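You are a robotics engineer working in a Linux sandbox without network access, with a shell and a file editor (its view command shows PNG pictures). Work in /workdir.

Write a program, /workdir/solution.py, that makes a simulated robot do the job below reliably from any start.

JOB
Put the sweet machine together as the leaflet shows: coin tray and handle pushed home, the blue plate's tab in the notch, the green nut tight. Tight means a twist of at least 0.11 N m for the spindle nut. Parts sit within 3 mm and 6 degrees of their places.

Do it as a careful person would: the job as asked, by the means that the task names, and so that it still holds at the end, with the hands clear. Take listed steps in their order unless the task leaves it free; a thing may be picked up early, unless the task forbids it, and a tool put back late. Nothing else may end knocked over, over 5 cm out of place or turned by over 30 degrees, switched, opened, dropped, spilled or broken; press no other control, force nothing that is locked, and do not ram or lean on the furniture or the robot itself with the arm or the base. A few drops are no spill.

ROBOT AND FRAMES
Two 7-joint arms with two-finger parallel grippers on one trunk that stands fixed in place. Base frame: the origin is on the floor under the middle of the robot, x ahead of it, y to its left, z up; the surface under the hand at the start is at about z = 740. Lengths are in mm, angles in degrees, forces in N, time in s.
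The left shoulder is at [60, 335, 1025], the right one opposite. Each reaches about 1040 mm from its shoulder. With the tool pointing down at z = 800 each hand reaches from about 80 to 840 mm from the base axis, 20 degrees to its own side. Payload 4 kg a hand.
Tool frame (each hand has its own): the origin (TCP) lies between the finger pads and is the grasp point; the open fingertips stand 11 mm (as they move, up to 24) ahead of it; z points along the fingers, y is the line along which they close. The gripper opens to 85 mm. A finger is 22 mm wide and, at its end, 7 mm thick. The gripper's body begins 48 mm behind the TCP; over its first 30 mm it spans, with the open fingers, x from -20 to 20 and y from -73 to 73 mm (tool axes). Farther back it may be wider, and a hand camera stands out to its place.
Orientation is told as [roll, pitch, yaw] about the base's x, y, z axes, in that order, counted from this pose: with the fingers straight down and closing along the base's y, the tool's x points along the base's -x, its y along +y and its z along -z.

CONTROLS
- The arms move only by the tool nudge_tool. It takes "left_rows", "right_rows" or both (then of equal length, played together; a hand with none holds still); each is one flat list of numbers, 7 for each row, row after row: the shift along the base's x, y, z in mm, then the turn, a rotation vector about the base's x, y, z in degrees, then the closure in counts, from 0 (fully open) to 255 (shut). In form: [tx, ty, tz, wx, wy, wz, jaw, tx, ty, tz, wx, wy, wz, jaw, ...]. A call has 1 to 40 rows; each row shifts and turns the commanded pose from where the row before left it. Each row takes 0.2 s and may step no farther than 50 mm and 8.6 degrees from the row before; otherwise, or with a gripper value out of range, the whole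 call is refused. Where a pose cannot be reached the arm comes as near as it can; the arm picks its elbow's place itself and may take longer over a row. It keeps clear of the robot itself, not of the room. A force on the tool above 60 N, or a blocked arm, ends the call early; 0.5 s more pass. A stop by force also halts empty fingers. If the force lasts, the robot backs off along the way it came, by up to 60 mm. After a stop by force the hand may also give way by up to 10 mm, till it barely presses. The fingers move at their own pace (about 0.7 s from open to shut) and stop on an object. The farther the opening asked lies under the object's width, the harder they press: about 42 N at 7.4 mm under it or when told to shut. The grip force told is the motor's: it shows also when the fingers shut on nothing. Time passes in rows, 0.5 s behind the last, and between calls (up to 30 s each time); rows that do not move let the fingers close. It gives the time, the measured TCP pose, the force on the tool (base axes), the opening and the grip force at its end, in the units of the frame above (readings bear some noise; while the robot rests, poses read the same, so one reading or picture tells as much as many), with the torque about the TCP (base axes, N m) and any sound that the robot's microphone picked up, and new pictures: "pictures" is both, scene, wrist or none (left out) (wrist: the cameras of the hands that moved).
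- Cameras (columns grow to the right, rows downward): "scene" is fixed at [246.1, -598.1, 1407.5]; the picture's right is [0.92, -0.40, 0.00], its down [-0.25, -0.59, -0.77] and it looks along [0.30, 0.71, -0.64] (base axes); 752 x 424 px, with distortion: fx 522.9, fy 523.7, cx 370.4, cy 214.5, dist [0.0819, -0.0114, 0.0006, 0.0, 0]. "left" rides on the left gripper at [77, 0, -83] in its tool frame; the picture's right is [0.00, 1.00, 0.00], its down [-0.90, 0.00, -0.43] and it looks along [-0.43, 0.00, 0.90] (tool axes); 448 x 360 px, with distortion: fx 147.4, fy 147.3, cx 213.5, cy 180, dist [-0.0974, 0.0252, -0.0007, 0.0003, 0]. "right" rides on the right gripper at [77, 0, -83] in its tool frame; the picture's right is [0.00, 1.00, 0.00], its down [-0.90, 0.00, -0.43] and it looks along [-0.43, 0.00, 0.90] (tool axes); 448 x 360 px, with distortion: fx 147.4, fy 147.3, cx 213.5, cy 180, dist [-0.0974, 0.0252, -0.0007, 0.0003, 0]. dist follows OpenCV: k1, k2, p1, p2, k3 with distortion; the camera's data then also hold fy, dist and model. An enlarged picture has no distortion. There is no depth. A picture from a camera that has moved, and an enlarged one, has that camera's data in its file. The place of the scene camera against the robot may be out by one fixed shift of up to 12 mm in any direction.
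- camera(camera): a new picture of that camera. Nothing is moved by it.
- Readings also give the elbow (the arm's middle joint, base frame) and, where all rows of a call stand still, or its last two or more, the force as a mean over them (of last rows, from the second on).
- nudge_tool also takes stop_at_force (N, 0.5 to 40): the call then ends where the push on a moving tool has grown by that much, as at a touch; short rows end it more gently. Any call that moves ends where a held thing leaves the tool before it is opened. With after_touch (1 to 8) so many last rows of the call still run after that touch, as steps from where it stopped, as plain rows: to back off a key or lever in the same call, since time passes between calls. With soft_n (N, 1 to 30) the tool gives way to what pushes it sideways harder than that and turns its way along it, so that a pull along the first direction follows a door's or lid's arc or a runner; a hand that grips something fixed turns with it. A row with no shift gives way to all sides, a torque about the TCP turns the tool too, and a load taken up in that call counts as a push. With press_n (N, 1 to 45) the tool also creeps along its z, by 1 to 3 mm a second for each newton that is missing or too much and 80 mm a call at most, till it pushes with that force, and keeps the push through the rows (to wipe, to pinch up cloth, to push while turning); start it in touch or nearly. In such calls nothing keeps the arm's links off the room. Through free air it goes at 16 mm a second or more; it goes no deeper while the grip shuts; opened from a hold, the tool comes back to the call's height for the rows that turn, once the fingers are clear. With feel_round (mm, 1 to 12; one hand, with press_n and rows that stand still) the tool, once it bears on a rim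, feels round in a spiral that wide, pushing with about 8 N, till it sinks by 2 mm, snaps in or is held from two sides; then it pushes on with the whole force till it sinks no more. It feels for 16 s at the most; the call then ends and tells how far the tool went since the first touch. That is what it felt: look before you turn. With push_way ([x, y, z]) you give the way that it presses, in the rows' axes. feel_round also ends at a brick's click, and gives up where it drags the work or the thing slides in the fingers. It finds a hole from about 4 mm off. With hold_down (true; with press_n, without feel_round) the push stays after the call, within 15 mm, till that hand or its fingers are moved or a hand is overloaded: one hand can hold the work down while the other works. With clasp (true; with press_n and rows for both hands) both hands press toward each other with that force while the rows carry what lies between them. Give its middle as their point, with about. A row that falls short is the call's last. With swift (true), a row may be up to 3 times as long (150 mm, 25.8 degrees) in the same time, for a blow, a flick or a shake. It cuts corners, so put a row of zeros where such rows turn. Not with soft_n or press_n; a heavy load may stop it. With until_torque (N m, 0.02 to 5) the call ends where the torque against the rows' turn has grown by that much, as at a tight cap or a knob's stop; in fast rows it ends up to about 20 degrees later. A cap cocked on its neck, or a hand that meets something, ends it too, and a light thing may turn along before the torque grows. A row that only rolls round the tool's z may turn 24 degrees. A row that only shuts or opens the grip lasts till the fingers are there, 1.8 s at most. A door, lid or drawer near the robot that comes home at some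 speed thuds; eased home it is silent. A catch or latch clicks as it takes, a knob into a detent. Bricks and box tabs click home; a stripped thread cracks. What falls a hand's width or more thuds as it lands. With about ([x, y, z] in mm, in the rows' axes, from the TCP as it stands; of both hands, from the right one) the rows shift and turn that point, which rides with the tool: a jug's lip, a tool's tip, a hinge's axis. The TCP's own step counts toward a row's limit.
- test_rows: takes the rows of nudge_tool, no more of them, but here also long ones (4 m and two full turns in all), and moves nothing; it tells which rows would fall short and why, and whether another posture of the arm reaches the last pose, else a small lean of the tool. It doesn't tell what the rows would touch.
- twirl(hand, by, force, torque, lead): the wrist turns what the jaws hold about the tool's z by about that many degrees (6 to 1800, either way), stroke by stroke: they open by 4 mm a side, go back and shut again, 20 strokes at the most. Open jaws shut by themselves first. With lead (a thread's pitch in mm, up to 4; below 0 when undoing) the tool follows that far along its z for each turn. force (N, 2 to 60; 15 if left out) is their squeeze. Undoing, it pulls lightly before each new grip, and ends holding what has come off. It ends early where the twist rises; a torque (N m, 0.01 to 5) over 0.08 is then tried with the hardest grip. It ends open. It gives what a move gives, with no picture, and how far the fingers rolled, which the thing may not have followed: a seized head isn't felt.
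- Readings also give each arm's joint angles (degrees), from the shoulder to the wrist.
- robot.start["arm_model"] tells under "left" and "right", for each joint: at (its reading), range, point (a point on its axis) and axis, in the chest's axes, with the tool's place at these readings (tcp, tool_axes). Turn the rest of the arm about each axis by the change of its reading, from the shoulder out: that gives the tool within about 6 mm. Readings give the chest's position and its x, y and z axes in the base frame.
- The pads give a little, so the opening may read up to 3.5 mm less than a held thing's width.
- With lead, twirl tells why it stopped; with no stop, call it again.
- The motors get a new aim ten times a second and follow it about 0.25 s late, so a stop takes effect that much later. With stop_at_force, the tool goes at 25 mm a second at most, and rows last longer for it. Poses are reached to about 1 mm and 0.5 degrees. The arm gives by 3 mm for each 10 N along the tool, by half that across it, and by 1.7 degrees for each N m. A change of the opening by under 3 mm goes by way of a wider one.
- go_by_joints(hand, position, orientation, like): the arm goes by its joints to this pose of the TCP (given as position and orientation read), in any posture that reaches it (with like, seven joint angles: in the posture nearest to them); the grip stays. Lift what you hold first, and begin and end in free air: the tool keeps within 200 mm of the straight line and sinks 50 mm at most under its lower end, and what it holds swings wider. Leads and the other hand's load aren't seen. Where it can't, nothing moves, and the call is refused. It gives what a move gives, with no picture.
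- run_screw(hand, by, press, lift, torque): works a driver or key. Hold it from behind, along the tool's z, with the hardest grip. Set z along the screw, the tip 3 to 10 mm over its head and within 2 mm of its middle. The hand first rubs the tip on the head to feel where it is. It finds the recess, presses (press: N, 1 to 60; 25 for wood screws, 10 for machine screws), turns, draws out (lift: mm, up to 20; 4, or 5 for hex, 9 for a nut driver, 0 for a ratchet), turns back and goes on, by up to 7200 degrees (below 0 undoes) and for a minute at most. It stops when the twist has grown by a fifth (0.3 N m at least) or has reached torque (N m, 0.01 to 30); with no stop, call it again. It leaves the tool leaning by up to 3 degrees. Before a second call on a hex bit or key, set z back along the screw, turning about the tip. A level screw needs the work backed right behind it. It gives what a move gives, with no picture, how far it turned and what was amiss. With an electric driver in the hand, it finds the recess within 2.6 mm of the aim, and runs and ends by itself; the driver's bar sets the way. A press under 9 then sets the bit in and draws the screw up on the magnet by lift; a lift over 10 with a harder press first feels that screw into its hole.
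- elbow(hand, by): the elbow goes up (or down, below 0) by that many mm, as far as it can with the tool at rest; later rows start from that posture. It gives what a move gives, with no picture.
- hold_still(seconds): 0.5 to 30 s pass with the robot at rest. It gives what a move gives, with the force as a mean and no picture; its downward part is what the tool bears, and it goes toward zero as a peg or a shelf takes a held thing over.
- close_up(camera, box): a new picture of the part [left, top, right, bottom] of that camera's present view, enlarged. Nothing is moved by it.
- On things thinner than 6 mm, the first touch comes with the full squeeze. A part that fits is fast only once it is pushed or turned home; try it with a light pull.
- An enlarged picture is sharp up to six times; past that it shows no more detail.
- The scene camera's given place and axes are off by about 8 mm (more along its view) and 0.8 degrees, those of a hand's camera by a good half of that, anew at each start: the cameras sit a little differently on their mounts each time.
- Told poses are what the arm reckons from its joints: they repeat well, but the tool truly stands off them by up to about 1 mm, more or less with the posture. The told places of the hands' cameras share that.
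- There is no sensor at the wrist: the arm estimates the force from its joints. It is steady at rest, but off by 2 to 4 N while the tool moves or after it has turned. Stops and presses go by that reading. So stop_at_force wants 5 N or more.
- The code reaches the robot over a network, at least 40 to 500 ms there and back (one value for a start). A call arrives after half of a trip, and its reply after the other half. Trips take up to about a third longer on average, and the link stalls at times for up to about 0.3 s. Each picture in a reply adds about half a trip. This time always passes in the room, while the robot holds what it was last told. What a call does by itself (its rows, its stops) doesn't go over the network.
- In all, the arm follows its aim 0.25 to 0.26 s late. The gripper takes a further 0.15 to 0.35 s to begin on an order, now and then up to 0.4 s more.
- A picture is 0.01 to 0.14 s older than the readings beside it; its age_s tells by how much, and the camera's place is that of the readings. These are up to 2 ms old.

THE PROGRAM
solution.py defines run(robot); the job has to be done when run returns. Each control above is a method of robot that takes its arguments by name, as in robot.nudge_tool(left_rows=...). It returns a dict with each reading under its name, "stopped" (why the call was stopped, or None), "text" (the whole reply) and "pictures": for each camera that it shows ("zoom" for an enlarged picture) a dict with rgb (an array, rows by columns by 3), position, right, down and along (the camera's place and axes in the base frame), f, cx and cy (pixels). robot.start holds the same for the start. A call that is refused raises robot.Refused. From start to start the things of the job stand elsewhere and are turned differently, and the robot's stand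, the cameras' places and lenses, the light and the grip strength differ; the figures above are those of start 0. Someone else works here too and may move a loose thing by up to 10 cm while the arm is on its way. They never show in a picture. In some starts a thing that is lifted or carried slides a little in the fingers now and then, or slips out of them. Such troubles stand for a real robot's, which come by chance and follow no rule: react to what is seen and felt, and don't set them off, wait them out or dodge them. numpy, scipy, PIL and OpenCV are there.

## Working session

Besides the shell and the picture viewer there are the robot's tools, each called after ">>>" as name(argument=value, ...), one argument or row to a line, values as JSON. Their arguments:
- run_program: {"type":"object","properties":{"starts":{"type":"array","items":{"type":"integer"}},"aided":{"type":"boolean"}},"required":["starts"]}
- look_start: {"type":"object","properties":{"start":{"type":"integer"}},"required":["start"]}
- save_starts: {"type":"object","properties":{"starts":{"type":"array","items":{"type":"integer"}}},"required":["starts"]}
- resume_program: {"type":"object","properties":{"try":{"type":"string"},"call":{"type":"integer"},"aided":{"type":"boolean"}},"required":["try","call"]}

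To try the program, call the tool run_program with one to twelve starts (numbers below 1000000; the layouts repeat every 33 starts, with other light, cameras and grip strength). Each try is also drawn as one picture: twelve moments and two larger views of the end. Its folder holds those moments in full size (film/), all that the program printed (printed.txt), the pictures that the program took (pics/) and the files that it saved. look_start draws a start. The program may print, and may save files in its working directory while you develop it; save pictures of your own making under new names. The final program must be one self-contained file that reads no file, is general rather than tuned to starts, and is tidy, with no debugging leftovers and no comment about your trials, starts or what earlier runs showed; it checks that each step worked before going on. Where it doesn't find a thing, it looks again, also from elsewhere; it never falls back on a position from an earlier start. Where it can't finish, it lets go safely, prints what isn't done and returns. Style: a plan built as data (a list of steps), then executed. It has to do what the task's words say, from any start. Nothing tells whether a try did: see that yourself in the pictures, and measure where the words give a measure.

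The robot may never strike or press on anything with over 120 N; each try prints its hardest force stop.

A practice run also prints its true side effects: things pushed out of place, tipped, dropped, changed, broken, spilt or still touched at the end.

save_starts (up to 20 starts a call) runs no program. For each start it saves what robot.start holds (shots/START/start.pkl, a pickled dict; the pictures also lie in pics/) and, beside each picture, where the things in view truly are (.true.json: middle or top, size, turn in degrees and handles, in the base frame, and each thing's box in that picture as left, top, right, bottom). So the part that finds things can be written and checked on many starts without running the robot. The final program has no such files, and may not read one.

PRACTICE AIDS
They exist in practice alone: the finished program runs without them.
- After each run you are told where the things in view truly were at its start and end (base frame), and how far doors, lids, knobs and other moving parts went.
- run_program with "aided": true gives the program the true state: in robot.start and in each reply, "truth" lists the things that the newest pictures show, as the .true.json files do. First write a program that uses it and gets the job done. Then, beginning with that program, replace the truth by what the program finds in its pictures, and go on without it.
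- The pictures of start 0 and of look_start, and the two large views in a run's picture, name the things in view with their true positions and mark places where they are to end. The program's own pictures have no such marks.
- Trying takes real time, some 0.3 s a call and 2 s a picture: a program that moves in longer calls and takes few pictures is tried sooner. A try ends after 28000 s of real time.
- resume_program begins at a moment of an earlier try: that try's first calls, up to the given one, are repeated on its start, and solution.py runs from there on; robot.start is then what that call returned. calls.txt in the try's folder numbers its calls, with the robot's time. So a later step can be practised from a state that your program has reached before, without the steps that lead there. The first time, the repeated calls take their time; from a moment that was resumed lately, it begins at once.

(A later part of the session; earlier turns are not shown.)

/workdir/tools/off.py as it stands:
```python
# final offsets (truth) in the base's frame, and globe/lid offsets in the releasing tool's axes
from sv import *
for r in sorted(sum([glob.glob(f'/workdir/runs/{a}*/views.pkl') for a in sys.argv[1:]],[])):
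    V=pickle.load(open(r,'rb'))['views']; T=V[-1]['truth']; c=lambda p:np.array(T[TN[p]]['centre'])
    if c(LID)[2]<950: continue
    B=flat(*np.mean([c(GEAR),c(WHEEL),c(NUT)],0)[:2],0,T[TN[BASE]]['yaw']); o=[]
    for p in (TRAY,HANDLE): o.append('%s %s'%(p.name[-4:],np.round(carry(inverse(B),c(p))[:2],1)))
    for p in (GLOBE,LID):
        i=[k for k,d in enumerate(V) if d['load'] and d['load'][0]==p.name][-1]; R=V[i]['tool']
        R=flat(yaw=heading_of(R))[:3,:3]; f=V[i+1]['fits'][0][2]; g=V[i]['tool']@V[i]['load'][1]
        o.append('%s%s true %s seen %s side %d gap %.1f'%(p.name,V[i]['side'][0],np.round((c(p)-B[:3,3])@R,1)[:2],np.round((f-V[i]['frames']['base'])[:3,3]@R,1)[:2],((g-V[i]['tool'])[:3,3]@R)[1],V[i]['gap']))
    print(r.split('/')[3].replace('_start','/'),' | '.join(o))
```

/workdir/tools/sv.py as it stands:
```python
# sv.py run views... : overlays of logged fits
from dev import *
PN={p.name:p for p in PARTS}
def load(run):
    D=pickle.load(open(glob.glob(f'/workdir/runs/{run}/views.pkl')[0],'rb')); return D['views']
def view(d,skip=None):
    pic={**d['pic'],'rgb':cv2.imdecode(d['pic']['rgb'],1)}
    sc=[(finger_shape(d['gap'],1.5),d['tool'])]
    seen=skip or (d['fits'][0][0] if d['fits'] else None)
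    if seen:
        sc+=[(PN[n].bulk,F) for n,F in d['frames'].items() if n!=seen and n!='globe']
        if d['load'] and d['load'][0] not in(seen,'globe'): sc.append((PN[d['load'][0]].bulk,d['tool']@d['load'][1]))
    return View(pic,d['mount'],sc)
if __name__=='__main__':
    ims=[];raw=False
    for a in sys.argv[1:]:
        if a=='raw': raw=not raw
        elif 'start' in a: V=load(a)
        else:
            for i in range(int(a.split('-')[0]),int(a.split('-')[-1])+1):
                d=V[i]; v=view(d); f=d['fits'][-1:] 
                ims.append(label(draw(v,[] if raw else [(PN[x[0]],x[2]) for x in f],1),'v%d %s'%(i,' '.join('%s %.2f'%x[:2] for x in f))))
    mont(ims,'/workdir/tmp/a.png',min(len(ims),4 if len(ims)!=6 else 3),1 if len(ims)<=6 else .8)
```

>>> run_program(
  starts=[49,50,51,52,66,67,68,69,70,71],
  aided=true,
)

```text
start 49: the program ran to its end; ended at 1001 s after 539 calls; force stops 0; side effects: none; picture: runs/047_start49/film.png
truly, at the start (base frame, mm): sweet machine base middle [711.0, 26.0, 813.0], turned -102.0 degrees; coin tray middle [574.0, -10.0, 753.0], turned 5.0 degrees; wing handle middle [550.0, 79.0, 748.0], turned 180.0 degrees; drive gear middle [447.0, 67.0, 749.0], turned -35.0 degrees; pocket wheel middle [573.0, 210.0, 751.0], turned 105.0 degrees; cover plate middle [566.0, -161.0, 747.0], turned -11.0 degrees; sweet machine globe middle [743.0, 208.0, 790.0], turned -92.0 degrees; sweet machine lid middle [748.0, -137.0, 761.0], turned -89.0 degrees; spindle nut middle [449.0, -113.0, 748.0], turned -88.0 degrees; bottle cap middle [582.0, -330.0, 749.0], turned 90.0 degrees; square post middle [640.0, 330.0, 841.0], turned -90.0 degrees; small soy sauce bottle middle [685.0, -310.0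, 801.0], turned 3.0 degrees; brass thumb nut middle [535.0, 300.0, 748.0], turned 90.0 degrees; brass thumb nut middle [500.0, 360.0, 748.0], turned 90.0 degrees; bottle cap middle [594.0, -390.0, 749.0], turned 90.0 degrees; small cooking oil bottle middle [685.0, -385.0, 801.0], turned -16.0 degrees
truly, at the end (base frame, mm): sweet machine base middle [655.0, 48.0, 813.0], turned -101.0 degrees; coin tray middle [632.0, 51.0, 758.0], turned -101.0 degrees; wing handle middle [586.0, 61.0, 792.0], turned -100.0 degrees; drive gear middle [664.0, 46.0, 824.0], turned -45.0 degrees; pocket wheel middle [664.0, 47.0, 844.0], turned 80.0 degrees; cover plate middle [682.0, 44.0, 862.0], turned -100.0 degrees; sweet machine globe middle [664.0, 46.0, 897.0], turned -103.0 degrees; sweet machine lid middle [663.0, 46.0, 960.0], turned -92.0 degrees; spindle nut middle [664.0, 46.0, 878.0], turned -100.0 degrees; peg hook middle [567.0, 501.0, 769.0], turned -90.0 degrees; peg hook middle [567.0, 567.0, 769.0], turned -90.0 degrees; hook bar middle [472.0, 600.0, 753.0], turned -90.0 degrees; bottle cap middle [582.0, -450.0, 749.0], turned 90.0 degrees; bottle cap middle [594.0, -510.0, 749.0], turned 90.0 degrees; brass thumb nut middle [500.0, 360.0, 748.0], turned 90.0 degrees; square post middle [640.0, 330.0, 841.0], turned -90.0 degrees
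put the pocket wheel on the spindle: the pocket wheel is not firm in the fingers
put the lid on: the lid is not firm in the fingers
put the lid on: the lid is not firm in the fingers
put the lid on: the lid is not firm in the fingers
put the lid on: the lid is not firm in the fingers
The sweet machine is put together.
t 1001.1 real 786 views 138

start 50: the program ran to its end; ended at 788 s after 451 calls; force stops 0; side effects: none; picture: runs/047_start50/film.png
truly, at the start (base frame, mm): sweet machine base middle [704.0, 116.0, 813.0], turned -86.0 degrees; coin tray middle [553.0, 65.0, 753.0], turned -85.0 degrees; wing handle middle [588.0, 167.0, 748.0], turned -103.0 degrees; drive gear middle [429.0, 282.0, 749.0], turned 33.0 degrees; pocket wheel middle [549.0, 293.0, 751.0], turned -39.0 degrees; cover plate middle [500.0, -45.0, 747.0], turned -167.0 degrees; sweet machine globe middle [706.0, 298.0, 790.0], turned -100.0 degrees; sweet machine lid middle [705.0, -43.0, 761.0], turned -86.0 degrees; spindle nut middle [494.0, 142.0, 748.0], turned -63.0 degrees; square post middle [590.0, 430.0, 841.0], turned -90.0 degrees; brass thumb nut middle [450.0, 460.0, 748.0], turned 90.0 degrees; brass thumb nut middle [485.0, 400.0, 748.0], turned 90.0 degrees; square post middle [670.0, 430.0, 841.0], turned -90.0 degrees; peg hook middle [517.0, 601.0, 769.0], turned -90.0 degrees; post block middle [630.0, 430.0, 754.0], turned -90.0 degrees; peg hook middle [517.0, 667.0, 769.0], turned -90.0 degrees
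truly, at the end (base frame, mm): sweet machine base middle [704.0, 116.0, 813.0], turned -86.0 degrees; coin tray middle [680.0, 115.0, 758.0], turned -86.0 degrees; wing handle middle [633.0, 111.0, 792.0], turned -86.0 degrees; drive gear middle [713.0, 117.0, 824.0], turned 44.0 degrees; pocket wheel middle [712.0, 117.0, 844.0], turned -86.0 degrees; cover plate middle [731.0, 118.0, 862.0], turned -88.0 degrees; sweet machine globe middle [713.0, 116.0, 897.0], turned -92.0 degrees; sweet machine lid middle [713.0, 116.0, 960.0], turned -80.0 degrees; spindle nut middle [713.0, 117.0, 878.0], turned -41.0 degrees; square post middle [590.0, 430.0, 841.0], turned -90.0 degrees; brass thumb nut middle [450.0, 460.0, 748.0], turned 90.0 degrees; peg hook middle [517.0, 601.0, 769.0], turned -90.0 degrees; brass thumb nut middle [485.0, 400.0, 748.0], turned 90.0 degrees; square post middle [670.0, 430.0, 841.0], turned -90.0 degrees; bottle cap middle [544.0, -410.0, 749.0], turned 90.0 degrees; bottle cap middle [532.0, -350.0, 749.0], turned 90.0 degrees
push the coin tray home: no room to move the coin tray to
put the drive gear on the spindle: the drive gear is not firm in the fingers
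The sweet machine is put together.
t 787.8 real 703 views 131

start 51: the program ran to its end; ended at 844 s after 471 calls; force stops 0; side effects: none; picture: runs/047_start51/film.png
truly, at the start (base frame, mm): sweet machine base middle [642.0, -36.0, 813.0], turned -116.0 degrees; coin tray middle [467.0, -62.0, 753.0], turned -176.0 degrees; wing handle middle [461.0, 46.0, 748.0], turned 51.0 degrees; drive gear middle [388.0, 49.0, 749.0], turned -9.0 degrees; pocket wheel middle [503.0, 144.0, 751.0], turned 173.0 degrees; cover plate middle [451.0, -231.0, 747.0], turned 63.0 degrees; sweet machine globe middle [631.0, 134.0, 790.0], turned -89.0 degrees; sweet machine lid middle [591.0, -229.0, 762.0], turned 87.0 degrees; spindle nut middle [379.0, -35.0, 748.0], turned -85.0 degrees; square post middle [540.0, 280.0, 841.0], turned -90.0 degrees; square post middle [620.0, 280.0, 841.0], turned -90.0 degrees; brass thumb nut middle [435.0, 250.0, 748.0], turned 90.0 degrees; brass thumb nut middle [400.0, 310.0, 748.0], turned 90.0 degrees; post block middle [580.0, 280.0, 754.0], turned -90.0 degrees; peg hook middle [467.0, 451.0, 769.0], turned -90.0 degrees; small soy sauce bottle middle [585.0, -360.0, 801.0], turned 3.0 degrees
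truly, at the end (base frame, mm): sweet machine base middle [642.0, -36.0, 813.0], turned -116.0 degrees; coin tray middle [621.0, -25.0, 758.0], turned -116.0 degrees; wing handle middle [579.0, -4.0, 792.0], turned -116.0 degrees; drive gear middle [650.0, -40.0, 824.0], turned -1.0 degrees; pocket wheel middle [650.0, -40.0, 844.0], turned -116.0 degrees; cover plate middle [667.0, -48.0, 862.0], turned -118.0 degrees; sweet machine globe middle [650.0, -39.0, 897.0], turned -89.0 degrees; sweet machine lid middle [649.0, -39.0, 960.0], turned 91.0 degrees; spindle nut middle [650.0, -40.0, 878.0], turned -71.0 degrees; peg hook middle [467.0, 517.0, 769.0], turned -90.0 degrees; peg hook middle [467.0, 451.0, 769.0], turned -90.0 degrees; small cooking oil bottle middle [585.0, -435.0, 801.0], turned -16.0 degrees; bottle cap middle [482.0, -500.0, 749.0], turned 90.0 degrees; peg hook middle [467.0, 583.0, 769.0], turned -90.0 degrees; bottle cap middle [494.0, -440.0, 749.0], turned 90.0 degrees; hook rest middle [495.0, 550.0, 754.0], turned -90.0 degrees
push the wing handle home: the wing handle does not lie in the fingers as it should
put the drive gear on the spindle: the drive gear is not firm in the fingers
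The sweet machine is put together.
t 843.6 real 806 views 126

start 52: the program ran to its end; ended at 714 s after 393 calls; force stops 0; side effects: none; picture: runs/047_start52/film.png
truly, at the start (base frame, mm): sweet machine base middle [659.0, 116.0, 813.0], turned 84.0 degrees; coin tray middle [499.0, 88.0, 753.0], turned -59.0 degrees; wing handle middle [529.0, 191.0, 748.0], turned 163.0 degrees; drive gear middle [408.0, 247.0, 749.0], turned -139.0 degrees; pocket wheel middle [554.0, 317.0, 751.0], turned -90.0 degrees; cover plate middle [530.0, -54.0, 747.0], turned 145.0 degrees; sweet machine globe middle [720.0, 311.0, 790.0], turned -5.0 degrees; sweet machine lid middle [674.0, -31.0, 761.0], turned -88.0 degrees; spindle nut middle [428.0, -54.0, 748.0], turned 66.0 degrees; square post middle [590.0, 430.0, 841.0], turned -90.0 degrees; brass thumb nut middle [485.0, 400.0, 748.0], turned 90.0 degrees; brass thumb nut middle [450.0, 460.0, 748.0], turned 90.0 degrees; square post middle [670.0, 430.0, 841.0], turned -90.0 degrees; small soy sauce bottle middle [635.0, -210.0, 801.0], turned 3.0 degrees; bottle cap middle [532.0, -230.0, 749.0], turned 90.0 degrees; post block middle [630.0, 430.0, 754.0], turned -90.0 degrees
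truly, at the end (base frame, mm): sweet machine base middle [645.0, 133.0, 813.0], turned -46.0 degrees; coin tray middle [629.0, 115.0, 758.0], turned -46.0 degrees; wing handle middle [594.0, 84.0, 792.0], turned -46.0 degrees; drive gear middle [652.0, 139.0, 824.0], turned -127.0 degrees; pocket wheel middle [651.0, 139.0, 844.0], turned -46.0 degrees; cover plate middle [665.0, 152.0, 862.0], turned -49.0 degrees; sweet machine globe middle [651.0, 139.0, 897.0], turned -20.0 degrees; sweet machine lid middle [651.0, 140.0, 960.0], turned -74.0 degrees; spindle nut middle [651.0, 139.0, 878.0], turned 44.0 degrees; square post middle [590.0, 430.0, 841.0], turned -90.0 degrees; brass thumb nut middle [450.0, 460.0, 748.0], turned 90.0 degrees; peg hook middle [517.0, 601.0, 769.0], turned -90.0 degrees; brass thumb nut middle [485.0, 400.0, 748.0], turned 90.0 degrees; square post middle [670.0, 430.0, 841.0], turned -90.0 degrees; bottle cap middle [544.0, -410.0, 749.0], turned 90.0 degrees; bottle cap middle [532.0, -350.0, 749.0], turned 90.0 degrees
The sweet machine is put together.
t 713.6 real 617 views 99

start 66: the program ran to its end; ended at 708 s after 408 calls; force stops 0; side effects: none; picture: runs/047_start66/film.png
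truly, at the start (base frame, mm): sweet machine base middle [608.0, -18.0, 813.0], turned -98.0 degrees; coin tray middle [410.0, -74.0, 753.0], turned -112.0 degrees; wing handle middle [452.0, 34.0, 748.0], turned -26.0 degrees; drive gear middle [385.0, 124.0, 749.0], turned -126.0 degrees; pocket wheel middle [512.0, 133.0, 751.0], turned -75.0 degrees; cover plate middle [510.0, -204.0, 747.0], turned -109.0 degrees; sweet machine globe middle [656.0, 162.0, 790.0], turned -91.0 degrees; sweet machine lid middle [636.0, -172.0, 761.0], turned -178.0 degrees; spindle nut middle [427.0, -208.0, 748.0], turned -76.0 degrees; square post middle [540.0, 280.0, 841.0], turned -90.0 degrees; square post middle [620.0, 280.0, 841.0], turned -90.0 degrees; brass thumb nut middle [435.0, 250.0, 748.0], turned 90.0 degrees; brass thumb nut middle [400.0, 310.0, 748.0], turned 90.0 degrees; small soy sauce bottle middle [585.0, -360.0, 801.0], turned 3.0 degrees; post block middle [580.0, 280.0, 754.0], turned -90.0 degrees; bottle cap middle [482.0, -380.0, 749.0], turned 90.0 degrees
truly, at the end (base frame, mm): sweet machine base middle [608.0, -18.0, 813.0], turned -98.0 degrees; coin tray middle [585.0, -16.0, 758.0], turned -98.0 degrees; wing handle middle [538.0, -8.0, 792.0], turned -98.0 degrees; drive gear middle [617.0, -19.0, 824.0], turned -132.0 degrees; pocket wheel middle [616.0, -19.0, 844.0], turned -97.0 degrees; cover plate middle [635.0, -21.0, 862.0], turned -99.0 degrees; sweet machine globe middle [617.0, -18.0, 897.0], turned -94.0 degrees; sweet machine lid middle [617.0, -19.0, 960.0], turned 179.0 degrees; spindle nut middle [617.0, -19.0, 878.0], turned -53.0 degrees; peg hook middle [467.0, 517.0, 769.0], turned -90.0 degrees; peg hook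 middle [467.0, 451.0, 769.0], turned -90.0 degrees; small cooking oil bottle middle [585.0, -435.0, 801.0], turned -16.0 degrees; bottle cap middle [482.0, -500.0, 749.0], turned 90.0 degrees; peg hook middle [467.0, 583.0, 769.0], turned -90.0 degrees; bottle cap middle [494.0, -440.0, 749.0], turned 90.0 degrees; hook rest middle [495.0, 550.0, 754.0], turned -90.0 degrees
put the lid on: the lid is not firm in the fingers
The sweet machine is put together.
t 708.1 real 607 views 100

start 67: the program ran to its end; ended at 935 s after 523 calls; force stops 0; side effects: none; picture: runs/047_start67/film.png
truly, at the start (base frame, mm): sweet machine base middle [648.0, -26.0, 813.0], turned 98.0 degrees; coin tray middle [398.0, -127.0, 753.0], turned -93.0 degrees; wing handle middle [368.0, 6.0, 748.0], turned 43.0 degrees; drive gear middle [472.0, -3.0, 749.0], turned -165.0 degrees; pocket wheel middle [472.0, 141.0, 751.0], turned 110.0 degrees; cover plate middle [427.0, -257.0, 747.0], turned -33.0 degrees; sweet machine globe middle [665.0, 152.0, 790.0], turned -94.0 degrees; sweet machine lid middle [641.0, -196.0, 761.0], turned -90.0 degrees; spindle nut middle [501.0, -84.0, 748.0], turned 152.0 degrees; square post middle [540.0, 280.0, 841.0], turned -90.0 degrees; brass thumb nut middle [435.0, 250.0, 748.0], turned 90.0 degrees; square post middle [620.0, 280.0, 841.0], turned -90.0 degrees; brass thumb nut middle [400.0, 310.0, 748.0], turned 90.0 degrees; small soy sauce bottle middle [585.0, -360.0, 801.0], turned 3.0 degrees; post block middle [580.0, 280.0, 754.0], turned -90.0 degrees; peg hook middle [467.0, 451.0, 769.0], turned -90.0 degrees
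truly, at the end (base frame, mm): sweet machine base middle [639.0, -32.0, 813.0], turned -129.0 degrees; coin tray middle [621.0, -18.0, 758.0], turned -129.0 degrees; wing handle middle [584.0, 13.0, 792.0], turned -129.0 degrees; drive gear middle [646.0, -37.0, 824.0], turned -164.0 degrees; pocket wheel middle [646.0, -38.0, 844.0], turned 141.0 degrees; cover plate middle [660.0, -49.0, 862.0], turned -130.0 degrees; sweet machine globe middle [645.0, -38.0, 897.0], turned -85.0 degrees; sweet machine lid middle [645.0, -38.0, 960.0], turned -99.0 degrees; spindle nut middle [646.0, -38.0, 878.0], turned 141.0 degrees; peg hook middle [467.0, 517.0, 769.0], turned -90.0 degrees; peg hook middle [467.0, 451.0, 769.0], turned -90.0 degrees; small cooking oil bottle middle [585.0, -435.0, 801.0], turned -16.0 degrees; bottle cap middle [482.0, -500.0, 749.0], turned 90.0 degrees; peg hook middle [467.0, 583.0, 769.0], turned -90.0 degrees; bottle cap middle [494.0, -440.0, 749.0], turned 90.0 degrees; hook rest middle [495.0, 550.0, 754.0], turned -90.0 degrees
push the wing handle home: the wing handle does not lie in the fingers as it should
push the wing handle home: the wing handle does not lie in the fingers as it should
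The sweet machine is put together.
t 934.5 real 787 views 137

start 68: the program ran to its end; ended at 952 s after 471 calls; force stops 0; side effects: none; picture: runs/047_start68/film.png
truly, at the start (base frame, mm): sweet machine base middle [749.0, 89.0, 813.0], turned 90.0 degrees; coin tray middle [492.0, 77.0, 753.0], turned 108.0 degrees; wing handle middle [626.0, -48.0, 748.0], turned -74.0 degrees; drive gear middle [457.0, 289.0, 749.0], turned 114.0 degrees; pocket wheel middle [590.0, 236.0, 751.0], turned -99.0 degrees; cover plate middle [515.0, -40.0, 747.0], turned 10.0 degrees; sweet machine globe middle [767.0, 262.0, 790.0], turned -93.0 degrees; sweet machine lid middle [735.0, -114.0, 761.0], turned -176.0 degrees; spindle nut middle [611.0, 47.0, 748.0], turned -60.0 degrees; small soy sauce bottle middle [685.0, -260.0, 801.0], turned 3.0 degrees; square post middle [640.0, 380.0, 841.0], turned -90.0 degrees; bottle cap middle [582.0, -280.0, 749.0], turned 90.0 degrees; brass thumb nut middle [535.0, 350.0, 748.0], turned 90.0 degrees; brass thumb nut middle [500.0, 410.0, 748.0], turned 90.0 degrees; small cooking oil bottle middle [685.0, -335.0, 801.0], turned -16.0 degrees; bottle cap middle [594.0, -340.0, 749.0], turned 90.0 degrees
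truly, at the end (base frame, mm): sweet machine base middle [664.0, 82.0, 813.0], turned -56.0 degrees; coin tray middle [645.0, 68.0, 758.0], turned -56.0 degrees; wing handle middle [605.0, 42.0, 792.0], turned -56.0 degrees; drive gear middle [671.0, 86.0, 824.0], turned 119.0 degrees; pocket wheel middle [672.0, 86.0, 844.0], turned -57.0 degrees; cover plate middle [686.0, 97.0, 862.0], turned -57.0 degrees; sweet machine globe middle [671.0, 87.0, 897.0], turned -110.0 degrees; sweet machine lid middle [671.0, 88.0, 960.0], turned -173.0 degrees; spindle nut middle [671.0, 87.0, 878.0], turned -56.0 degrees; square post middle [640.0, 380.0, 841.0], turned -90.0 degrees; brass thumb nut middle [500.0, 410.0, 748.0], turned 90.0 degrees; peg hook middle [567.0, 551.0, 769.0], turned -90.0 degrees; bottle cap middle [594.0, -460.0, 749.0], turned 90.0 degrees; bottle cap middle [582.0, -400.0, 749.0], turned 90.0 degrees; peg hook middle [567.0, 617.0, 769.0], turned -90.0 degrees; brass thumb nut middle [535.0, 350.0, 748.0], turned 90.0 degrees
make room in front of the base: the base is not where it was
The sweet machine is put together.
t 951.5 real 747 views 119

start 69: the program ran to its end; ended at 825 s after 398 calls; force stops 0; side effects: none; picture: runs/047_start69/film.png
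truly, at the start (base frame, mm): sweet machine base middle [680.0, -71.0, 813.0], turned -97.0 degrees; coin tray middle [415.0, -207.0, 753.0], turned 92.0 degrees; wing handle middle [500.0, -116.0, 748.0], turned 106.0 degrees; drive gear middle [441.0, 32.0, 749.0], turned -1.0 degrees; pocket wheel middle [543.0, 87.0, 751.0], turned -83.0 degrees; cover plate middle [536.0, -218.0, 747.0], turned -122.0 degrees; sweet machine globe middle [697.0, 104.0, 790.0], turned -76.0 degrees; sweet machine lid middle [694.0, -242.0, 761.0], turned -96.0 degrees; spindle nut middle [430.0, -283.0, 748.0], turned 54.0 degrees; square post middle [590.0, 230.0, 841.0], turned -90.0 degrees; brass thumb nut middle [485.0, 200.0, 748.0], turned 90.0 degrees; square post middle [670.0, 230.0, 841.0], turned -90.0 degrees; brass thumb nut middle [450.0, 260.0, 748.0], turned 90.0 degrees; post block middle [630.0, 230.0, 754.0], turned -90.0 degrees; bottle cap middle [532.0, -430.0, 749.0], turned 90.0 degrees; small soy sauce bottle middle [635.0, -410.0, 801.0], turned 3.0 degrees
truly, at the end (base frame, mm): sweet machine base middle [679.0, -71.0, 813.0], turned -97.0 degrees; coin tray middle [656.0, -69.0, 758.0], turned -97.0 degrees; wing handle middle [609.0, -62.0, 792.0], turned -97.0 degrees; drive gear middle [689.0, -72.0, 824.0], turned -12.0 degrees; pocket wheel middle [688.0, -72.0, 844.0], turned -98.0 degrees; cover plate middle [707.0, -74.0, 862.0], turned -99.0 degrees; sweet machine globe middle [690.0, -72.0, 897.0], turned -86.0 degrees; sweet machine lid middle [689.0, -73.0, 960.0], turned -71.0 degrees; spindle nut middle [688.0, -72.0, 878.0], turned 83.0 degrees; peg hook middle [517.0, 467.0, 769.0], turned -90.0 degrees; peg hook middle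 [517.0, 533.0, 769.0], turned -90.0 degrees; hook bar middle [422.0, 500.0, 753.0], turned -90.0 degrees; peg hook middle [517.0, 401.0, 769.0], turned -90.0 degrees; bottle cap middle [544.0, -490.0, 749.0], turned 90.0 degrees; hook rest middle [545.0, 500.0, 754.0], turned -90.0 degrees; bottle cap middle [532.0, -550.0, 749.0], turned 90.0 degrees
The sweet machine is put together.
t 824.6 real 640 views 96

start 70: the program ran to its end; ended at 758 s after 421 calls; force stops 0; side effects: none; picture: runs/047_start70/film.png
truly, at the start (base frame, mm): sweet machine base middle [747.0, 25.0, 813.0], turned -113.0 degrees; coin tray middle [485.0, -69.0, 753.0], turned 34.0 degrees; wing handle middle [584.0, -15.0, 748.0], turned 113.0 degrees; drive gear middle [529.0, 57.0, 749.0], turned 5.0 degrees; pocket wheel middle [589.0, 194.0, 751.0], turned -93.0 degrees; cover plate middle [571.0, -208.0, 747.0], turned 136.0 degrees; sweet machine globe middle [733.0, 216.0, 790.0], turned -88.0 degrees; sweet machine lid middle [725.0, -138.0, 761.0], turned -90.0 degrees; spindle nut middle [600.0, -91.0, 748.0], turned -94.0 degrees; square post middle [640.0, 330.0, 841.0], turned -90.0 degrees; small soy sauce bottle middle [685.0, -310.0, 801.0], turned 3.0 degrees; bottle cap middle [582.0, -330.0, 749.0], turned 90.0 degrees; brass thumb nut middle [535.0, 300.0, 748.0], turned 90.0 degrees; brass thumb nut middle [500.0, 360.0, 748.0], turned 90.0 degrees; small fish sauce bottle middle [760.0, -310.0, 801.0], turned 10.0 degrees; square post middle [720.0, 330.0, 841.0], turned -90.0 degrees
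truly, at the end (base frame, mm): sweet machine base middle [663.0, 65.0, 813.0], turned -119.0 degrees; coin tray middle [642.0, 76.0, 758.0], turned -120.0 degrees; wing handle middle [601.0, 100.0, 792.0], turned -119.0 degrees; drive gear middle [671.0, 60.0, 824.0], turned 11.0 degrees; pocket wheel middle [670.0, 61.0, 844.0], turned -119.0 degrees; cover plate middle [687.0, 52.0, 862.0], turned -121.0 degrees; sweet machine globe middle [671.0, 61.0, 897.0], turned -87.0 degrees; sweet machine lid middle [671.0, 60.0, 960.0], turned -58.0 degrees; spindle nut middle [671.0, 61.0, 878.0], turned -74.0 degrees; peg hook middle [567.0, 501.0, 769.0], turned -90.0 degrees; peg hook middle [567.0, 567.0, 769.0], turned -90.0 degrees; hook bar middle [472.0, 600.0, 753.0], turned -90.0 degrees; bottle cap middle [582.0, -450.0, 749.0], turned 90.0 degrees; bottle cap middle [594.0, -510.0, 749.0], turned 90.0 degrees; brass thumb nut middle [500.0, 360.0, 748.0], turned 90.0 degrees; square post middle [640.0, 330.0, 841.0], turned -90.0 degrees
make room in front of the base: the drive gear is not firm in the fingers
The sweet machine is put together.
t 757.9 real 644 views 110

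start 71: the program ran to its end; ended at 832 s after 415 calls; force stops 0; side effects: none; picture: runs/047_start71/film.png
truly, at the start (base frame, mm): sweet machine base middle [622.0, -80.0, 813.0], turned -176.0 degrees; coin tray middle [475.0, -112.0, 753.0], turned -75.0 degrees; wing handle middle [372.0, -50.0, 748.0], turned 39.0 degrees; drive gear middle [357.0, 134.0, 749.0], turned -136.0 degrees; pocket wheel middle [480.0, 18.0, 751.0], turned -177.0 degrees; cover plate middle [471.0, -223.0, 747.0], turned -95.0 degrees; sweet machine globe middle [653.0, 108.0, 790.0], turned -77.0 degrees; sweet machine lid middle [629.0, -241.0, 761.0], turned -83.0 degrees; spindle nut middle [387.0, -224.0, 748.0], turned 56.0 degrees; small soy sauce bottle middle [585.0, -410.0, 801.0], turned 3.0 degrees; bottle cap middle [482.0, -430.0, 749.0], turned 90.0 degrees; square post middle [540.0, 230.0, 841.0], turned -90.0 degrees; small cooking oil bottle middle [585.0, -485.0, 801.0], turned -16.0 degrees; small fish sauce bottle middle [660.0, -410.0, 801.0], turned 10.0 degrees; bottle cap middle [494.0, -490.0, 749.0], turned 90.0 degrees; square post middle [620.0, 230.0, 841.0], turned -90.0 degrees
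truly, at the end (base frame, mm): sweet machine base middle [635.0, -56.0, 813.0], turned -112.0 degrees; coin tray middle [613.0, -49.0, 758.0], turned -112.0 degrees; wing handle middle [570.0, -29.0, 792.0], turned -112.0 degrees; drive gear middle [644.0, -60.0, 824.0], turned -132.0 degrees; pocket wheel middle [644.0, -59.0, 844.0], turned 157.0 degrees; cover plate middle [660.0, -67.0, 862.0], turned -115.0 degrees; sweet machine globe middle [644.0, -60.0, 897.0], turned -104.0 degrees; sweet machine lid middle [644.0, -60.0, 960.0], turned -73.0 degrees; spindle nut middle [643.0, -60.0, 878.0], turned 68.0 degrees; peg hook middle [467.0, 467.0, 769.0], turned -90.0 degrees; small cooking oil bottle middle [585.0, -485.0, 801.0], turned -16.0 degrees; peg hook middle [467.0, 533.0, 769.0], turned -90.0 degrees; peg hook middle [467.0, 401.0, 769.0], turned -90.0 degrees; small soy sauce bottle middle [585.0, -410.0, 801.0], turned 3.0 degrees; bottle cap middle [494.0, -490.0, 749.0], turned 90.0 degrees; hook rest middle [495.0, 500.0, 754.0], turned -90.0 degrees
The sweet machine is put together.
t 831.4 real 698 views 103
```

```bash
cd /workdir && python3 tools/off.py 047 | cut -c1-150; f=runs/047_start49/trace.txt; n=$(grep -n "> fit_part lid" $f | head -1 | cut -d: -f1); tail -n +$n $f | grep "FIT.* lid\|TROUBLE\|held thing\|g 2[0-9]\.\|g 0\." | cut -c1-210 | sed 's/ q \[[^]]*\]//' | head -48
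```

```text
047/49 tray [  1.5 -32.3] | ndle [  0.5 -79.4] | globel true [0.3 0.1] seen [ 0.4 -0.3] side 55 gap 4.8 | lidr true [-1.1  0. ] seen [-0.5 -0.8] side 
047/50 tray [ -0.3 -32.7] | ndle [  0.4 -79.9] | globel true [ 0.8 -0.7] seen [ 0.4 -0. ] side 55 gap 5.3 | lidl true [ 0.3 -1. ] seen [0.9 0.2] side 
047/51 tray [ -0.8 -32.6] | ndle [ -1.2 -79.6] | glober true [ 1. -0.] seen [0.5 0.2] side -56 gap 5.3 | lidr true [-1.3  0.5] seen [-0.9  0.2] side 0
047/52 tray [  1.8 -32.7] | ndle [ -0.3 -79.4] | globel true [-0.1 -0.3] seen [ 0. -0.] side 56 gap 4.8 | lidl true [-0.1  1.1] seen [-0.1  0.8] side 
047/66 tray [  1.4 -31.8] | ndle [  0.1 -79.4] | globel true [-1.   0.2] seen [-0.4  0. ] side 56 gap 4.8 | lidr true [0.3 0. ] seen [-1.4  0.5] side 
047/67 tray [  0.4 -31.8] | ndle [ -0.4 -80.1] | globel true [ 0.  -1.1] seen [ 0.3 -1.2] side 55 gap 5.0 | lidl true [-0.6 -0.9] seen [-0.1 -0.6] sid
047/68 tray [  0.5 -32.1] | ndle [ -0.3 -79.8] | globel true [-0.7 -0.3] seen [-0.8 -0.1] side 55 gap 4.8 | lidl true [-1.   1.3] seen [0.2 0.4] side 
047/69 tray [  1.  -32.5] | ndle [ -0.3 -80. ] | glober true [ 0.2 -1.7] seen [ 0.3 -1. ] side -54 gap 4.8 | lidr true [ 0.8 -0.9] seen [ 0.8 -1. ] si
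047/70 tray [  0.5 -32.5] | ndle [ -0.6 -80. ] | globel true [-0.3  0.3] seen [-0.2  0.6] side 56 gap 4.8 | lidr true [-0.  -0.7] seen [ 0.8 -0.2] sid
047/71 tray [  1.6 -32.4] | ndle [ -0.8 -79.8] | glober true [-0.4 -0.3] seen [-0.1 -0.5] side -55 gap 4.8 | lidr true [ 0.4 -0.2] seen [ 0.8 -0.7] si
 772.1  668  408      FIT v108 lid 1.02 [749.2 -136.8 739.5] y1.0 l0.0 n1 TRUE d[1.2 0.2] y-89 l0 z740
 778.8  670  411     . n r 1 [0.0 0.0 0.0]  -> [741.9 -133.2 790.6] [-0.4 19.9 150.7] e [-0.1 -0.4 0.2] F [0 -3 2] Tz -0.14 g 25.6 32  
 780.5  671  412     . n r 5 [0.0 0.0 12.0]  -> [742.2 -132.6 802.8] [-0.4 19.9 150.7] e [0.2 0.2 0.4] F [0 -2 -1] Tz -0.14 g 25.6 32  
 784.1  673  414      . n r 24 [-152.8 153.2 221.0]  -> [703.0 -93.6 999.8] [-0.4 20.5 163.2] e [113.8 -114.0 -23.6] F [-1 -2 1] Tz -0.08 g 0.0 26 row 12 (right hand): the held thing 
 784.1  673  414    TROUBLE the lid is not firm in the fingers
 797.1  679  421     FIT v109 lid 0.65 [662.9 48.2 930.5] y-103.7 l2.6 n1 TRUE d[-60.1 149.2] y-81 l0 z740
 797.1  679  421     FIT v109 lid 0.88 [661.2 47.8 927.6] y-100.2 l0.2 n1 TRUE d[-61.8 148.8] y-81 l0 z740
 797.1  679  421     FIT v109 lid 0.61 [663.2 48.3 931.3] y-104.6 l3.0 n1 TRUE d[-59.8 149.3] y-81 l0 z740
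 797.1  679  421     FIT v109 lid 0.57 [663.6 48.5 932.8] y-105.3 l3.6 n1 TRUE d[-59.4 149.5] y-81 l0 z740
 824.5  695  436      FIT v114 lid 0.94 [663.4 47.9 926.9] y-100.4 l0.2 n1 TRUE d[-59.6 148.9] y-81 l0 z740
 835.3  699  441     . n l 1 [0.0 0.0 0.0]  -> [660.8 56.0 978.0] [-0.2 20.5 109.4] e [0.3 0.2 0.2] F [0 -1 -1] Tz -0.17 g 0.0 26  
 835.3  699  441   TROUBLE the lid is not firm in the fingers
 842.6  702  446     FIT v115 lid 0.60 [663.6 48.4 931.5] y-104.1 l3.1 n1 TRUE d[-59.4 149.4] y-81 l0 z740
 842.6  702  446     FIT v115 lid 0.88 [661.3 47.9 927.6] y-100.3 l0.2 n1 TRUE d[-61.7 148.9] y-81 l0 z740
 842.6  702  446     FIT v115 lid 0.56 [663.9 48.5 932.5] y-104.2 l3.5 n1 TRUE d[-59.1 149.5] y-81 l0 z740
 842.6  702  446     FIT v115 lid 0.56 [664.1 48.7 933.4] y-104.8 l3.9 n1 TRUE d[-58.9 149.7] y-81 l0 z740
 868.9  718  461      FIT v120 lid 0.95 [663.2 47.7 926.8] y-103.0 l0.2 n1 TRUE d[-59.8 148.7] y-81 l0 z740
 879.3  721  466     . n l 1 [0.0 0.0 0.0]  -> [660.1 54.8 977.6] [-0.2 20.5 106.8] e [-0.6 -0.8 -0.1] F [0 -1 -0] Tz 0.02 g 0.0 25  
 879.3  721  466   TROUBLE the lid is not firm in the fingers
 886.5  724  471     FIT v121 lid 0.88 [661.2 47.9 927.1] y-100.2 l0.1 n1 TRUE d[-61.8 148.9] y-81 l0 z740
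 886.5  724  471     FIT v121 lid 0.66 [662.9 48.2 929.8] y-102.4 l2.5 n1 TRUE d[-60.1 149.2] y-81 l0 z740
 886.5  724  471     FIT v121 lid 0.60 [663.1 48.4 930.9] y-103.3 l2.9 n1 TRUE d[-59.9 149.4] y-81 l0 z740
 886.5  724  471     FIT v121 lid 0.58 [663.2 48.5 931.5] y-103.2 l3.1 n1 TRUE d[-59.8 149.5] y-81 l0 z740
 912.5  740  486      FIT v126 lid 0.94 [663.3 48.0 926.8] y-100.2 l0.1 n1 TRUE d[-59.7 149.0] y-81 l0 z740
 921.6  743  490     . n l 1 [0.0 0.0 0.0]  -> [660.8 55.5 978.3] [-0.1 20.5 109.8] e [0.3 -0.3 0.5] F [1 -0 0] Tz -0.03 g 0.0 20  
 921.6  743  490   TROUBLE the lid is not firm in the fingers
 928.8  746  495     FIT v127 lid 0.72 [662.5 48.1 928.8] y-100.7 l2.0 n1 TRUE d[-60.5 149.1] y-81 l0 z740
 928.8  746  495     FIT v127 lid 0.59 [663.7 48.4 931.5] y-103.7 l3.3 n1 TRUE d[-59.3 149.4] y-81 l0 z740
 928.8  746  495     FIT v127 lid 0.58 [664.0 48.5 932.4] y-103.5 l3.5 n1 TRUE d[-59.0 149.5] y-81 l0 z740
 928.8  746  495     FIT v127 lid 0.58 [664.0 48.6 932.5] y-104.1 l3.5 n1 TRUE d[-59.0 149.6] y-81 l0 z740
 937.7  754  502     FIT v130 lid 1.08 [723.0 -101.8 739.8] y0.6 l0.0 n1 TRUE d[-0.0 -0.8] y-81 l0 z740
 960.3  765  513      FIT v133 lid 1.01 [723.7 -100.7 739.4] y1.3 l0.0 n1 TRUE d[0.7 0.3] y-81 l0 z740
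 969.0  768  517     . n r 1 [0.0 0.0 0.0]  -> [717.1 -105.0 790.4] [-0.2 19.7 -148.7] e [0.4 -0.1 0.0] F [1 1 -0] Tz -0.06 g 26.0 32  
 970.8  769  518     . n r 5 [0.0 0.0 12.0]  -> [716.7 -105.4 802.1] [-0.2 19.6 -148.7] e [-0.0 -0.5 -0.3] F [1 0 -2] Tz -0.03 g 26.0 31  
 976.4  772  520      . n r 22 [-127.4 125.3 220.9]  -> [589.1 19.9 1022.8] [-0.2 19.9 -160.2] e [-0.3 -0.5 -0.5] F [2 -1 -0] Tz 0.09 g 26.0 32  
 976.4  773  522      FIT v135 lid 1.04 [596.6 23.4 971.7] y-10.1 l0.4 n1 TRUE d[1.6 0.4] y-92 l0 z972
 979.0  774  523     . n r 5 [68.0 22.2 -9.8]  -> [657.4 41.3 1012.4] [0.0 19.7 -160.2] e [0.1 -1.3 -1.0] F [-1 -1 -1] Tz 0.1 g 26.0 32  
 980.6  775  524     . n r 4 [0.0 0.0 -12.0]  -> [657.1 41.9 1001.3] [0.0 19.7 -160.2] e [-0.2 -0.7 -0.1] F [0 -1 -1] Tz 0.01 g 26.0 32  
 981.7  776  525     . n r 2 [0.0 0.0 0.0]  -> [657.2 41.8 1001.5] [0.0 19.8 -160.2] e [-0.1 -0.8 0.1] F [0 0 -2] Tz 0.08 g 26.0 32  
 981.7  776  526      FIT v136 lid 1.05 [664.4 45.4 950.2] y-10.2 l0.3 n1 TRUE d[1.4 0.4] y-92 l0 z951
 983.9  777  527     . n r 5 [0.3 -0.2 0.2]  -> [658.0 41.4 1001.6] [0.0 19.7 -160.2] e [0.4 -1.0 0.0] F [1 -1 -0] Tz 0.0 g 26.0 32  
 985.6  778  528     . n r 5 [-0.4 1.0 -0.0]  -> [657.6 42.3 1001.4] [0.0 19.7 -160.2] e [-0.0 -0.1 -0.2] F [-0 1 -0] Tz 0.0 g 26.0 31  
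 987.5  779  529     . n r 5 [0.0 0.1 -6.3]  -> [657.5 42.2 995.0] [0.0 19.7 -160.2] e [-0.1 -0.2 -0.1] F [-0 -2 0] Tz 0.12 g 26.0 32  
 988.9  780  530      . n r 3 [0.0 0.0 -6.0] {'stop_at_force': 12} -> [657.4 43.0 989.6] [-0.2 19.8 -160.3] e [-0.2 0.6 0.5] F [0 1 -2] Tz -0.04 g 26.0 32  
 992.3  782  533       FIT v137 lid 1.09 [663.8 46.3 938.2] y-10.2 l0.4 n1 TRUE d[0.8 0.3] y-92 l0 z939
```

```bash
cd /workdir && show(){ f=runs/$1/trace.txt; n=$(grep -n "TROUBLE" $f | sed -n "$2p" | cut -d: -f1); sed -n "$((n-$3)),$((n+$4))p" $f | grep -v "> travel" | cut -c1-190 | sed 's/ q \[[^]]*\]//; s/ Tz [-0-9.]*//' | cut -c1-7,17-; echo; }; show 047_start50 1 12 0; grep "FIT.*coin tray\|< best_stand\|> drag\|> shift" runs/047_start50/trace.txt | cut -c1-7,17-150 | head -14; echo; show 047_start68 1 14 0
```

```text
 171.6        . n r 5 [-31.8 -3.2 28.5]  -> [461.1 140.0 807.9] [0.0 -0.3 -176.0] e [0.6 -0.0 0.4] F [2 0 -1] g 27.7 30  
 174.7       . n r 12 [0.0 0.0 -41.0] {'stop_at_force': 12} -> [461.7 140.3 767.7] [0.0 -0.3 -176.0] e [1.2 0.3 1.2] F [-1 -1 1] g 27.7 30  
 174.7     > let_go
 175.7        . n r 2 [1.2 0.3 1.2]  -> [462.8 140.5 768.0] [0.1 -0.3 -176.1] e [1.1 0.2 0.3] F [-2 -2 -0] g 27.7 30  
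 175.7      > draw_back 44
 177.0         . n r 1 [0.0 0.0 0.0]  -> [462.6 140.6 767.7] [0.1 -0.3 -176.0] e [0.9 0.3 0.0] F [-1 -2 1] g 44.0 0  
 179.1         . n r 7 [0.0 0.0 55.0]  -> [462.7 140.5 823.7] [0.0 -0.3 -176.0] e [1.0 0.2 1.0] F [-1 -1 0] g 44.0 0  
 179.1     > measure spindle nut
 179.1        FIT v45 spindle nut 1.13 [462.2 141.5 740.1] y-19.7 l0.0 n3 TRUE d[-1.8 1.5] y-64 l0 z740
 179.1     < measure 3.01
 179.1  > fit_part coin tray
 179.1   > shift_aside coin tray .
 179.1    TROUBLE no room to move the coin tray to

  12.9     FIT v6 coin tray 0.90 [560.4 51.2 732.5] y-83.4 l0.0 n3 TRUE d[7.2 -13.8] y-85 l0 z740
  12.9     FIT v6 coin tray 0.89 [560.4 49.1 738.4] y-87.4 l0.0 n3 TRUE d[7.2 -15.9] y-85 l0 z740
  12.9     FIT v6 coin tray 0.87 [560.3 47.8 741.6] y-87.9 l0.0 n3 TRUE d[7.1 -17.2] y-85 l0 z740
  32.8     FIT v12 coin tray 0.40 [262.9 369.5 731.3] y95.6 l0.0 n1 TRUE d[-289.9 304.5] y-85 l0 z740
  32.8     FIT v12 coin tray 0.00 None n0 
  32.8     FIT v12 coin tray 0.53 [258.3 382.0 748.7] y-179.2 l0.0 n1 TRUE d[-294.7 317.2] y-85 l0 z740
 102.4     FIT v31 coin tray 0.82 [572.7 68.7 740.0] y96.7 l0.0 n3 TRUE d[19.9 3.8] y-85 l0 z740
 116.8     FIT v38 coin tray 0.88 [552.3 65.4 740.0] y-83.0 l0.0 n3 TRUE d[-0.9 0.4] y-85 l0 z740
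 116.8     FIT v39 coin tray 0.76 [285.3 -9.1 740.0] y23.6 l0.0 n3 TRUE d[-267.6 -74.3] y-85 l0 z740
 116.8   < best_stand Stand(1.8 [712.3 116.6 740.0] y-85.7 l0.0 (wing handle,spindle nut))
 116.8   > shift_aside wing handle
 158.1   > shift_aside spindle nut
 179.1   > shift_aside coin tray .
 187.9      FIT v51 coin tray 0.90 [553.5 66.2 740.0] y-83.3 l0.0 n3 TRUE d[0.3 1.1] y-85 l0 z740

 201.5        . n l 1 [0.0 0.0 0.0]  -> [755.6 126.6 852.2] [-0.4 19.7 95.0] e [0.3 -0.2 0.9] F [2 1 1] g 34.0 0  
 203.8        . n l 7 [-1.7 18.7 51.7]  -> [753.6 144.7 902.7] [0.2 19.8 95.2] e [0.0 -0.8 -0.3] F [-1 -0 -0] g 34.5 0  
 203.8    > measure base
 203.8       FIT v39 base 1.19 [702.0 119.3 739.3] y-23.7 l0.0 n3 TRUE d[-0.6 1.1] y-24 l0 z740
 203.8    < measure 30.14
 203.8   > best_stand list8
 203.8   < best_stand Stand(2.4 [702.0 119.3 739.3] y-75.0 l0.0 ())
 203.8   > drag [702.0 119.3 739.3] y-75.0 l0.0
 203.8    > take base .
 208.2        . n l 7 [-102.8 -46.2 -3.2]  -> [650.6 98.4 899.0] [0.2 -0.1 110.9] e [-0.2 -0.9 -0.8] F [1 -0 1] g 34.5 0  
 208.2     > measure base
 208.2        FIT v40 base 0.19 [688.7 89.4 739.3] y-29.4 l0.0 n3 TRUE d[12.3 21.5] y-26 l0 z740
 208.2        FIT v42 base 0.98 [675.9 69.9 739.3] y129.4 l0.0 n3 TRUE d[10.8 15.6] y-26 l0 z740
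 208.2      TROUBLE the base is not where it was
```

```bash
cd /workdir && for r in 51 67; do f=runs/047_start$r/trace.txt; n=$(grep -n "> fit_part wing" $f | head -1 | cut -d: -f1); m=$(grep -n "> fit_part drive" $f | head -1 | cut -d: -f1); sed -n "$n,${m}p" $f | grep "FIT.*wing\|TROUBLE\|HELD" | cut -c1-7,17-150 | head -24; echo; done
```

```text
 207.9       FIT v48 wing handle 1.25 [399.2 140.8 740.0] y-90.2 l0.0 n3 TRUE d[0.2 -1.2] y-90 l0 z740
 223.4       FIT v50 wing handle 1.28 [547.1 11.6 829.8] y-116.5 l0.3 n5 TRUE d[1.1 -1.4] y-116 l4 z827
 223.4       FIT v50 wing handle 1.48 [546.5 11.8 829.6] y-116.5 l2.5 n5 TRUE d[0.4 -1.1] y-116 l4 z827
 223.4     TROUBLE the wing handle does not lie in the fingers as it should
 235.5        FIT v51 wing handle 1.25 [532.1 31.5 740.0] y-89.7 l0.0 n3 TRUE d[0.1 -1.5] y-90 l0 z740
 238.4      FIT v53 wing handle 0.21 [565.2 2.1 785.0] y-116.7 l0.0 n1 TRUE d[33.2 -30.9] y-90 l0 z740
 238.4      FIT v53 wing handle 0.24 [575.4 -3.1 785.0] y-116.7 l0.0 n1 TRUE d[43.3 -36.0] y-90 l0 z740
 238.4      FIT v53 wing handle 0.29 [576.6 -3.6 785.0] y-116.7 l0.0 n1 TRUE d[44.5 -36.6] y-90 l0 z740
 238.4      FIT v53 wing handle 0.37 [579.0 -4.9 785.0] y-116.7 l0.1 n1 TRUE d[47.0 -37.9] y-90 l0 z740
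 243.0      FIT v60 wing handle 1.12 [533.2 31.3 740.0] y-90.1 l0.0 n3 TRUE d[1.1 -1.7] y-90 l0 z740
 272.7       FIT v64 wing handle 1.20 [532.8 32.9 740.0] y-89.9 l0.0 n3 TRUE d[0.7 -0.1] y-90 l0 z740
 283.4       FIT v66 wing handle 1.51 [546.2 10.8 829.7] y-116.8 l0.4 n5 TRUE d[0.2 -0.1] y-117 l0 z830
 283.4       FIT v66 wing handle 1.53 [546.3 10.8 829.7] y-116.8 l0.7 n5 TRUE d[0.3 -0.1] y-117 l0 z830
 283.4      HELD wing handle [0.27 -0.38 -0.28] [0.1 0.0 -0.2]
 289.0       FIT v67 wing handle 1.52 [563.4 4.2 784.6] y-116.8 l0.4 n5 TRUE d[0.4 0.2] y-117 l0 z784
 289.0       FIT v67 wing handle 1.51 [563.5 4.1 784.6] y-116.9 l1.0 n5 TRUE d[0.5 0.2] y-117 l0 z784
 289.0      HELD wing handle [-0.02 -0.29 -0.38] [0.1 0.0 -0.2]
 302.8        FIT v69 wing handle 1.47 [579.4 -3.6 785.0] y-116.7 l0.2 n1 TRUE d[0.3 0.4] y-116 l4 z784

 335.8       FIT v52 wing handle 1.13 [368.8 7.1 740.0] y42.4 l0.0 n3 TRUE d[0.8 1.0] y43 l0 z740
 350.9       FIT v54 wing handle 1.26 [553.1 35.9 830.0] y-128.6 l0.0 n5 TRUE d[0.1 -0.0] y-129 l4 z827
 350.9       FIT v54 wing handle 1.42 [552.2 36.7 829.5] y-128.8 l6.7 n5 TRUE d[-0.9 0.8] y-129 l4 z827
 350.9      HELD wing handle [-0.82 -0.56 -0.01] [0.0 0.0 -0.2]
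 357.2       FIT v55 wing handle 1.37 [568.6 24.3 785.2] y-129.7 l0.1 n5 TRUE d[0.5 0.4] y-130 l4 z782
 357.2       FIT v55 wing handle 1.36 [567.8 24.8 785.0] y-129.7 l2.2 n5 TRUE d[-0.2 0.9] y-130 l4 z782
 357.2      HELD wing handle [-0.67 -0.41 0.04] [-0.0 0.0 0.1]
 364.7       FIT v56 wing handle 1.26 [568.6 26.0 785.6] y-129.4 l0.1 n5 TRUE d[0.5 0.1] y-130 l4 z783
 364.7       FIT v56 wing handle 1.32 [567.6 26.8 785.2] y-129.6 l3.7 n5 TRUE d[-0.5 0.9] y-130 l4 z783
 364.7      HELD wing handle [-0.57 -0.54 0.08] [0.0 0.0 -0.1]
 372.1       FIT v57 wing handle 1.19 [568.5 26.3 783.4] y-129.4 l0.2 n5 TRUE d[0.4 0.4] y-130 l4 z781
 372.1       FIT v57 wing handle 1.44 [567.2 27.4 782.7] y-129.6 l7.1 n5 TRUE d[-0.8 1.5] y-130 l4 z781
 372.1     TROUBLE the wing handle does not lie in the fingers as it should
 383.7        FIT v58 wing handle 1.20 [543.7 58.0 740.0] y-90.2 l0.0 n3 TRUE d[-0.4 1.0] y-90 l0 z740
 387.2      FIT v60 wing handle 0.14 [571.3 23.7 785.0] y-129.7 l0.0 n1 TRUE d[27.2 -33.2] y-90 l0 z740
 387.2      FIT v60 wing handle 0.14 [571.3 23.7 785.0] y-129.7 l0.0 n1 TRUE d[27.2 -33.2] y-90 l0 z740
 387.2      FIT v60 wing handle 0.32 [583.1 13.9 785.0] y-129.7 l0.1 n1 TRUE d[39.0 -43.1] y-90 l0 z740
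 387.2      FIT v60 wing handle 0.32 [583.1 13.9 785.0] y-129.7 l0.1 n1 TRUE d[39.0 -43.1] y-90 l0 z740
 392.7      FIT v67 wing handle 1.10 [545.1 58.7 740.0] y-91.3 l0.0 n3 TRUE d[1.0 1.7] y-90 l0 z740
 417.1       FIT v71 wing handle 1.38 [544.1 56.6 740.0] y-90.0 l0.0 n3 TRUE d[0.1 -0.4] y-90 l0 z740
 430.4       FIT v73 wing handle 1.36 [555.7 37.1 830.6] y-129.8 l0.1 n5 TRUE d[0.7 0.2] y-130 l3 z828
 430.4       FIT v73 wing handle 1.60 [555.6 37.2 830.4] y-129.8 l2.9 n5 TRUE d[0.5 0.3] y-130 l3 z828
 430.4     TROUBLE the wing handle does not lie in the fingers as it should
 443.6        FIT v74 wing handle 1.39 [545.2 56.6 740.0] y-91.8 l0.0 n3 TRUE d[0.2 0.6] y-90 l0 z740
```

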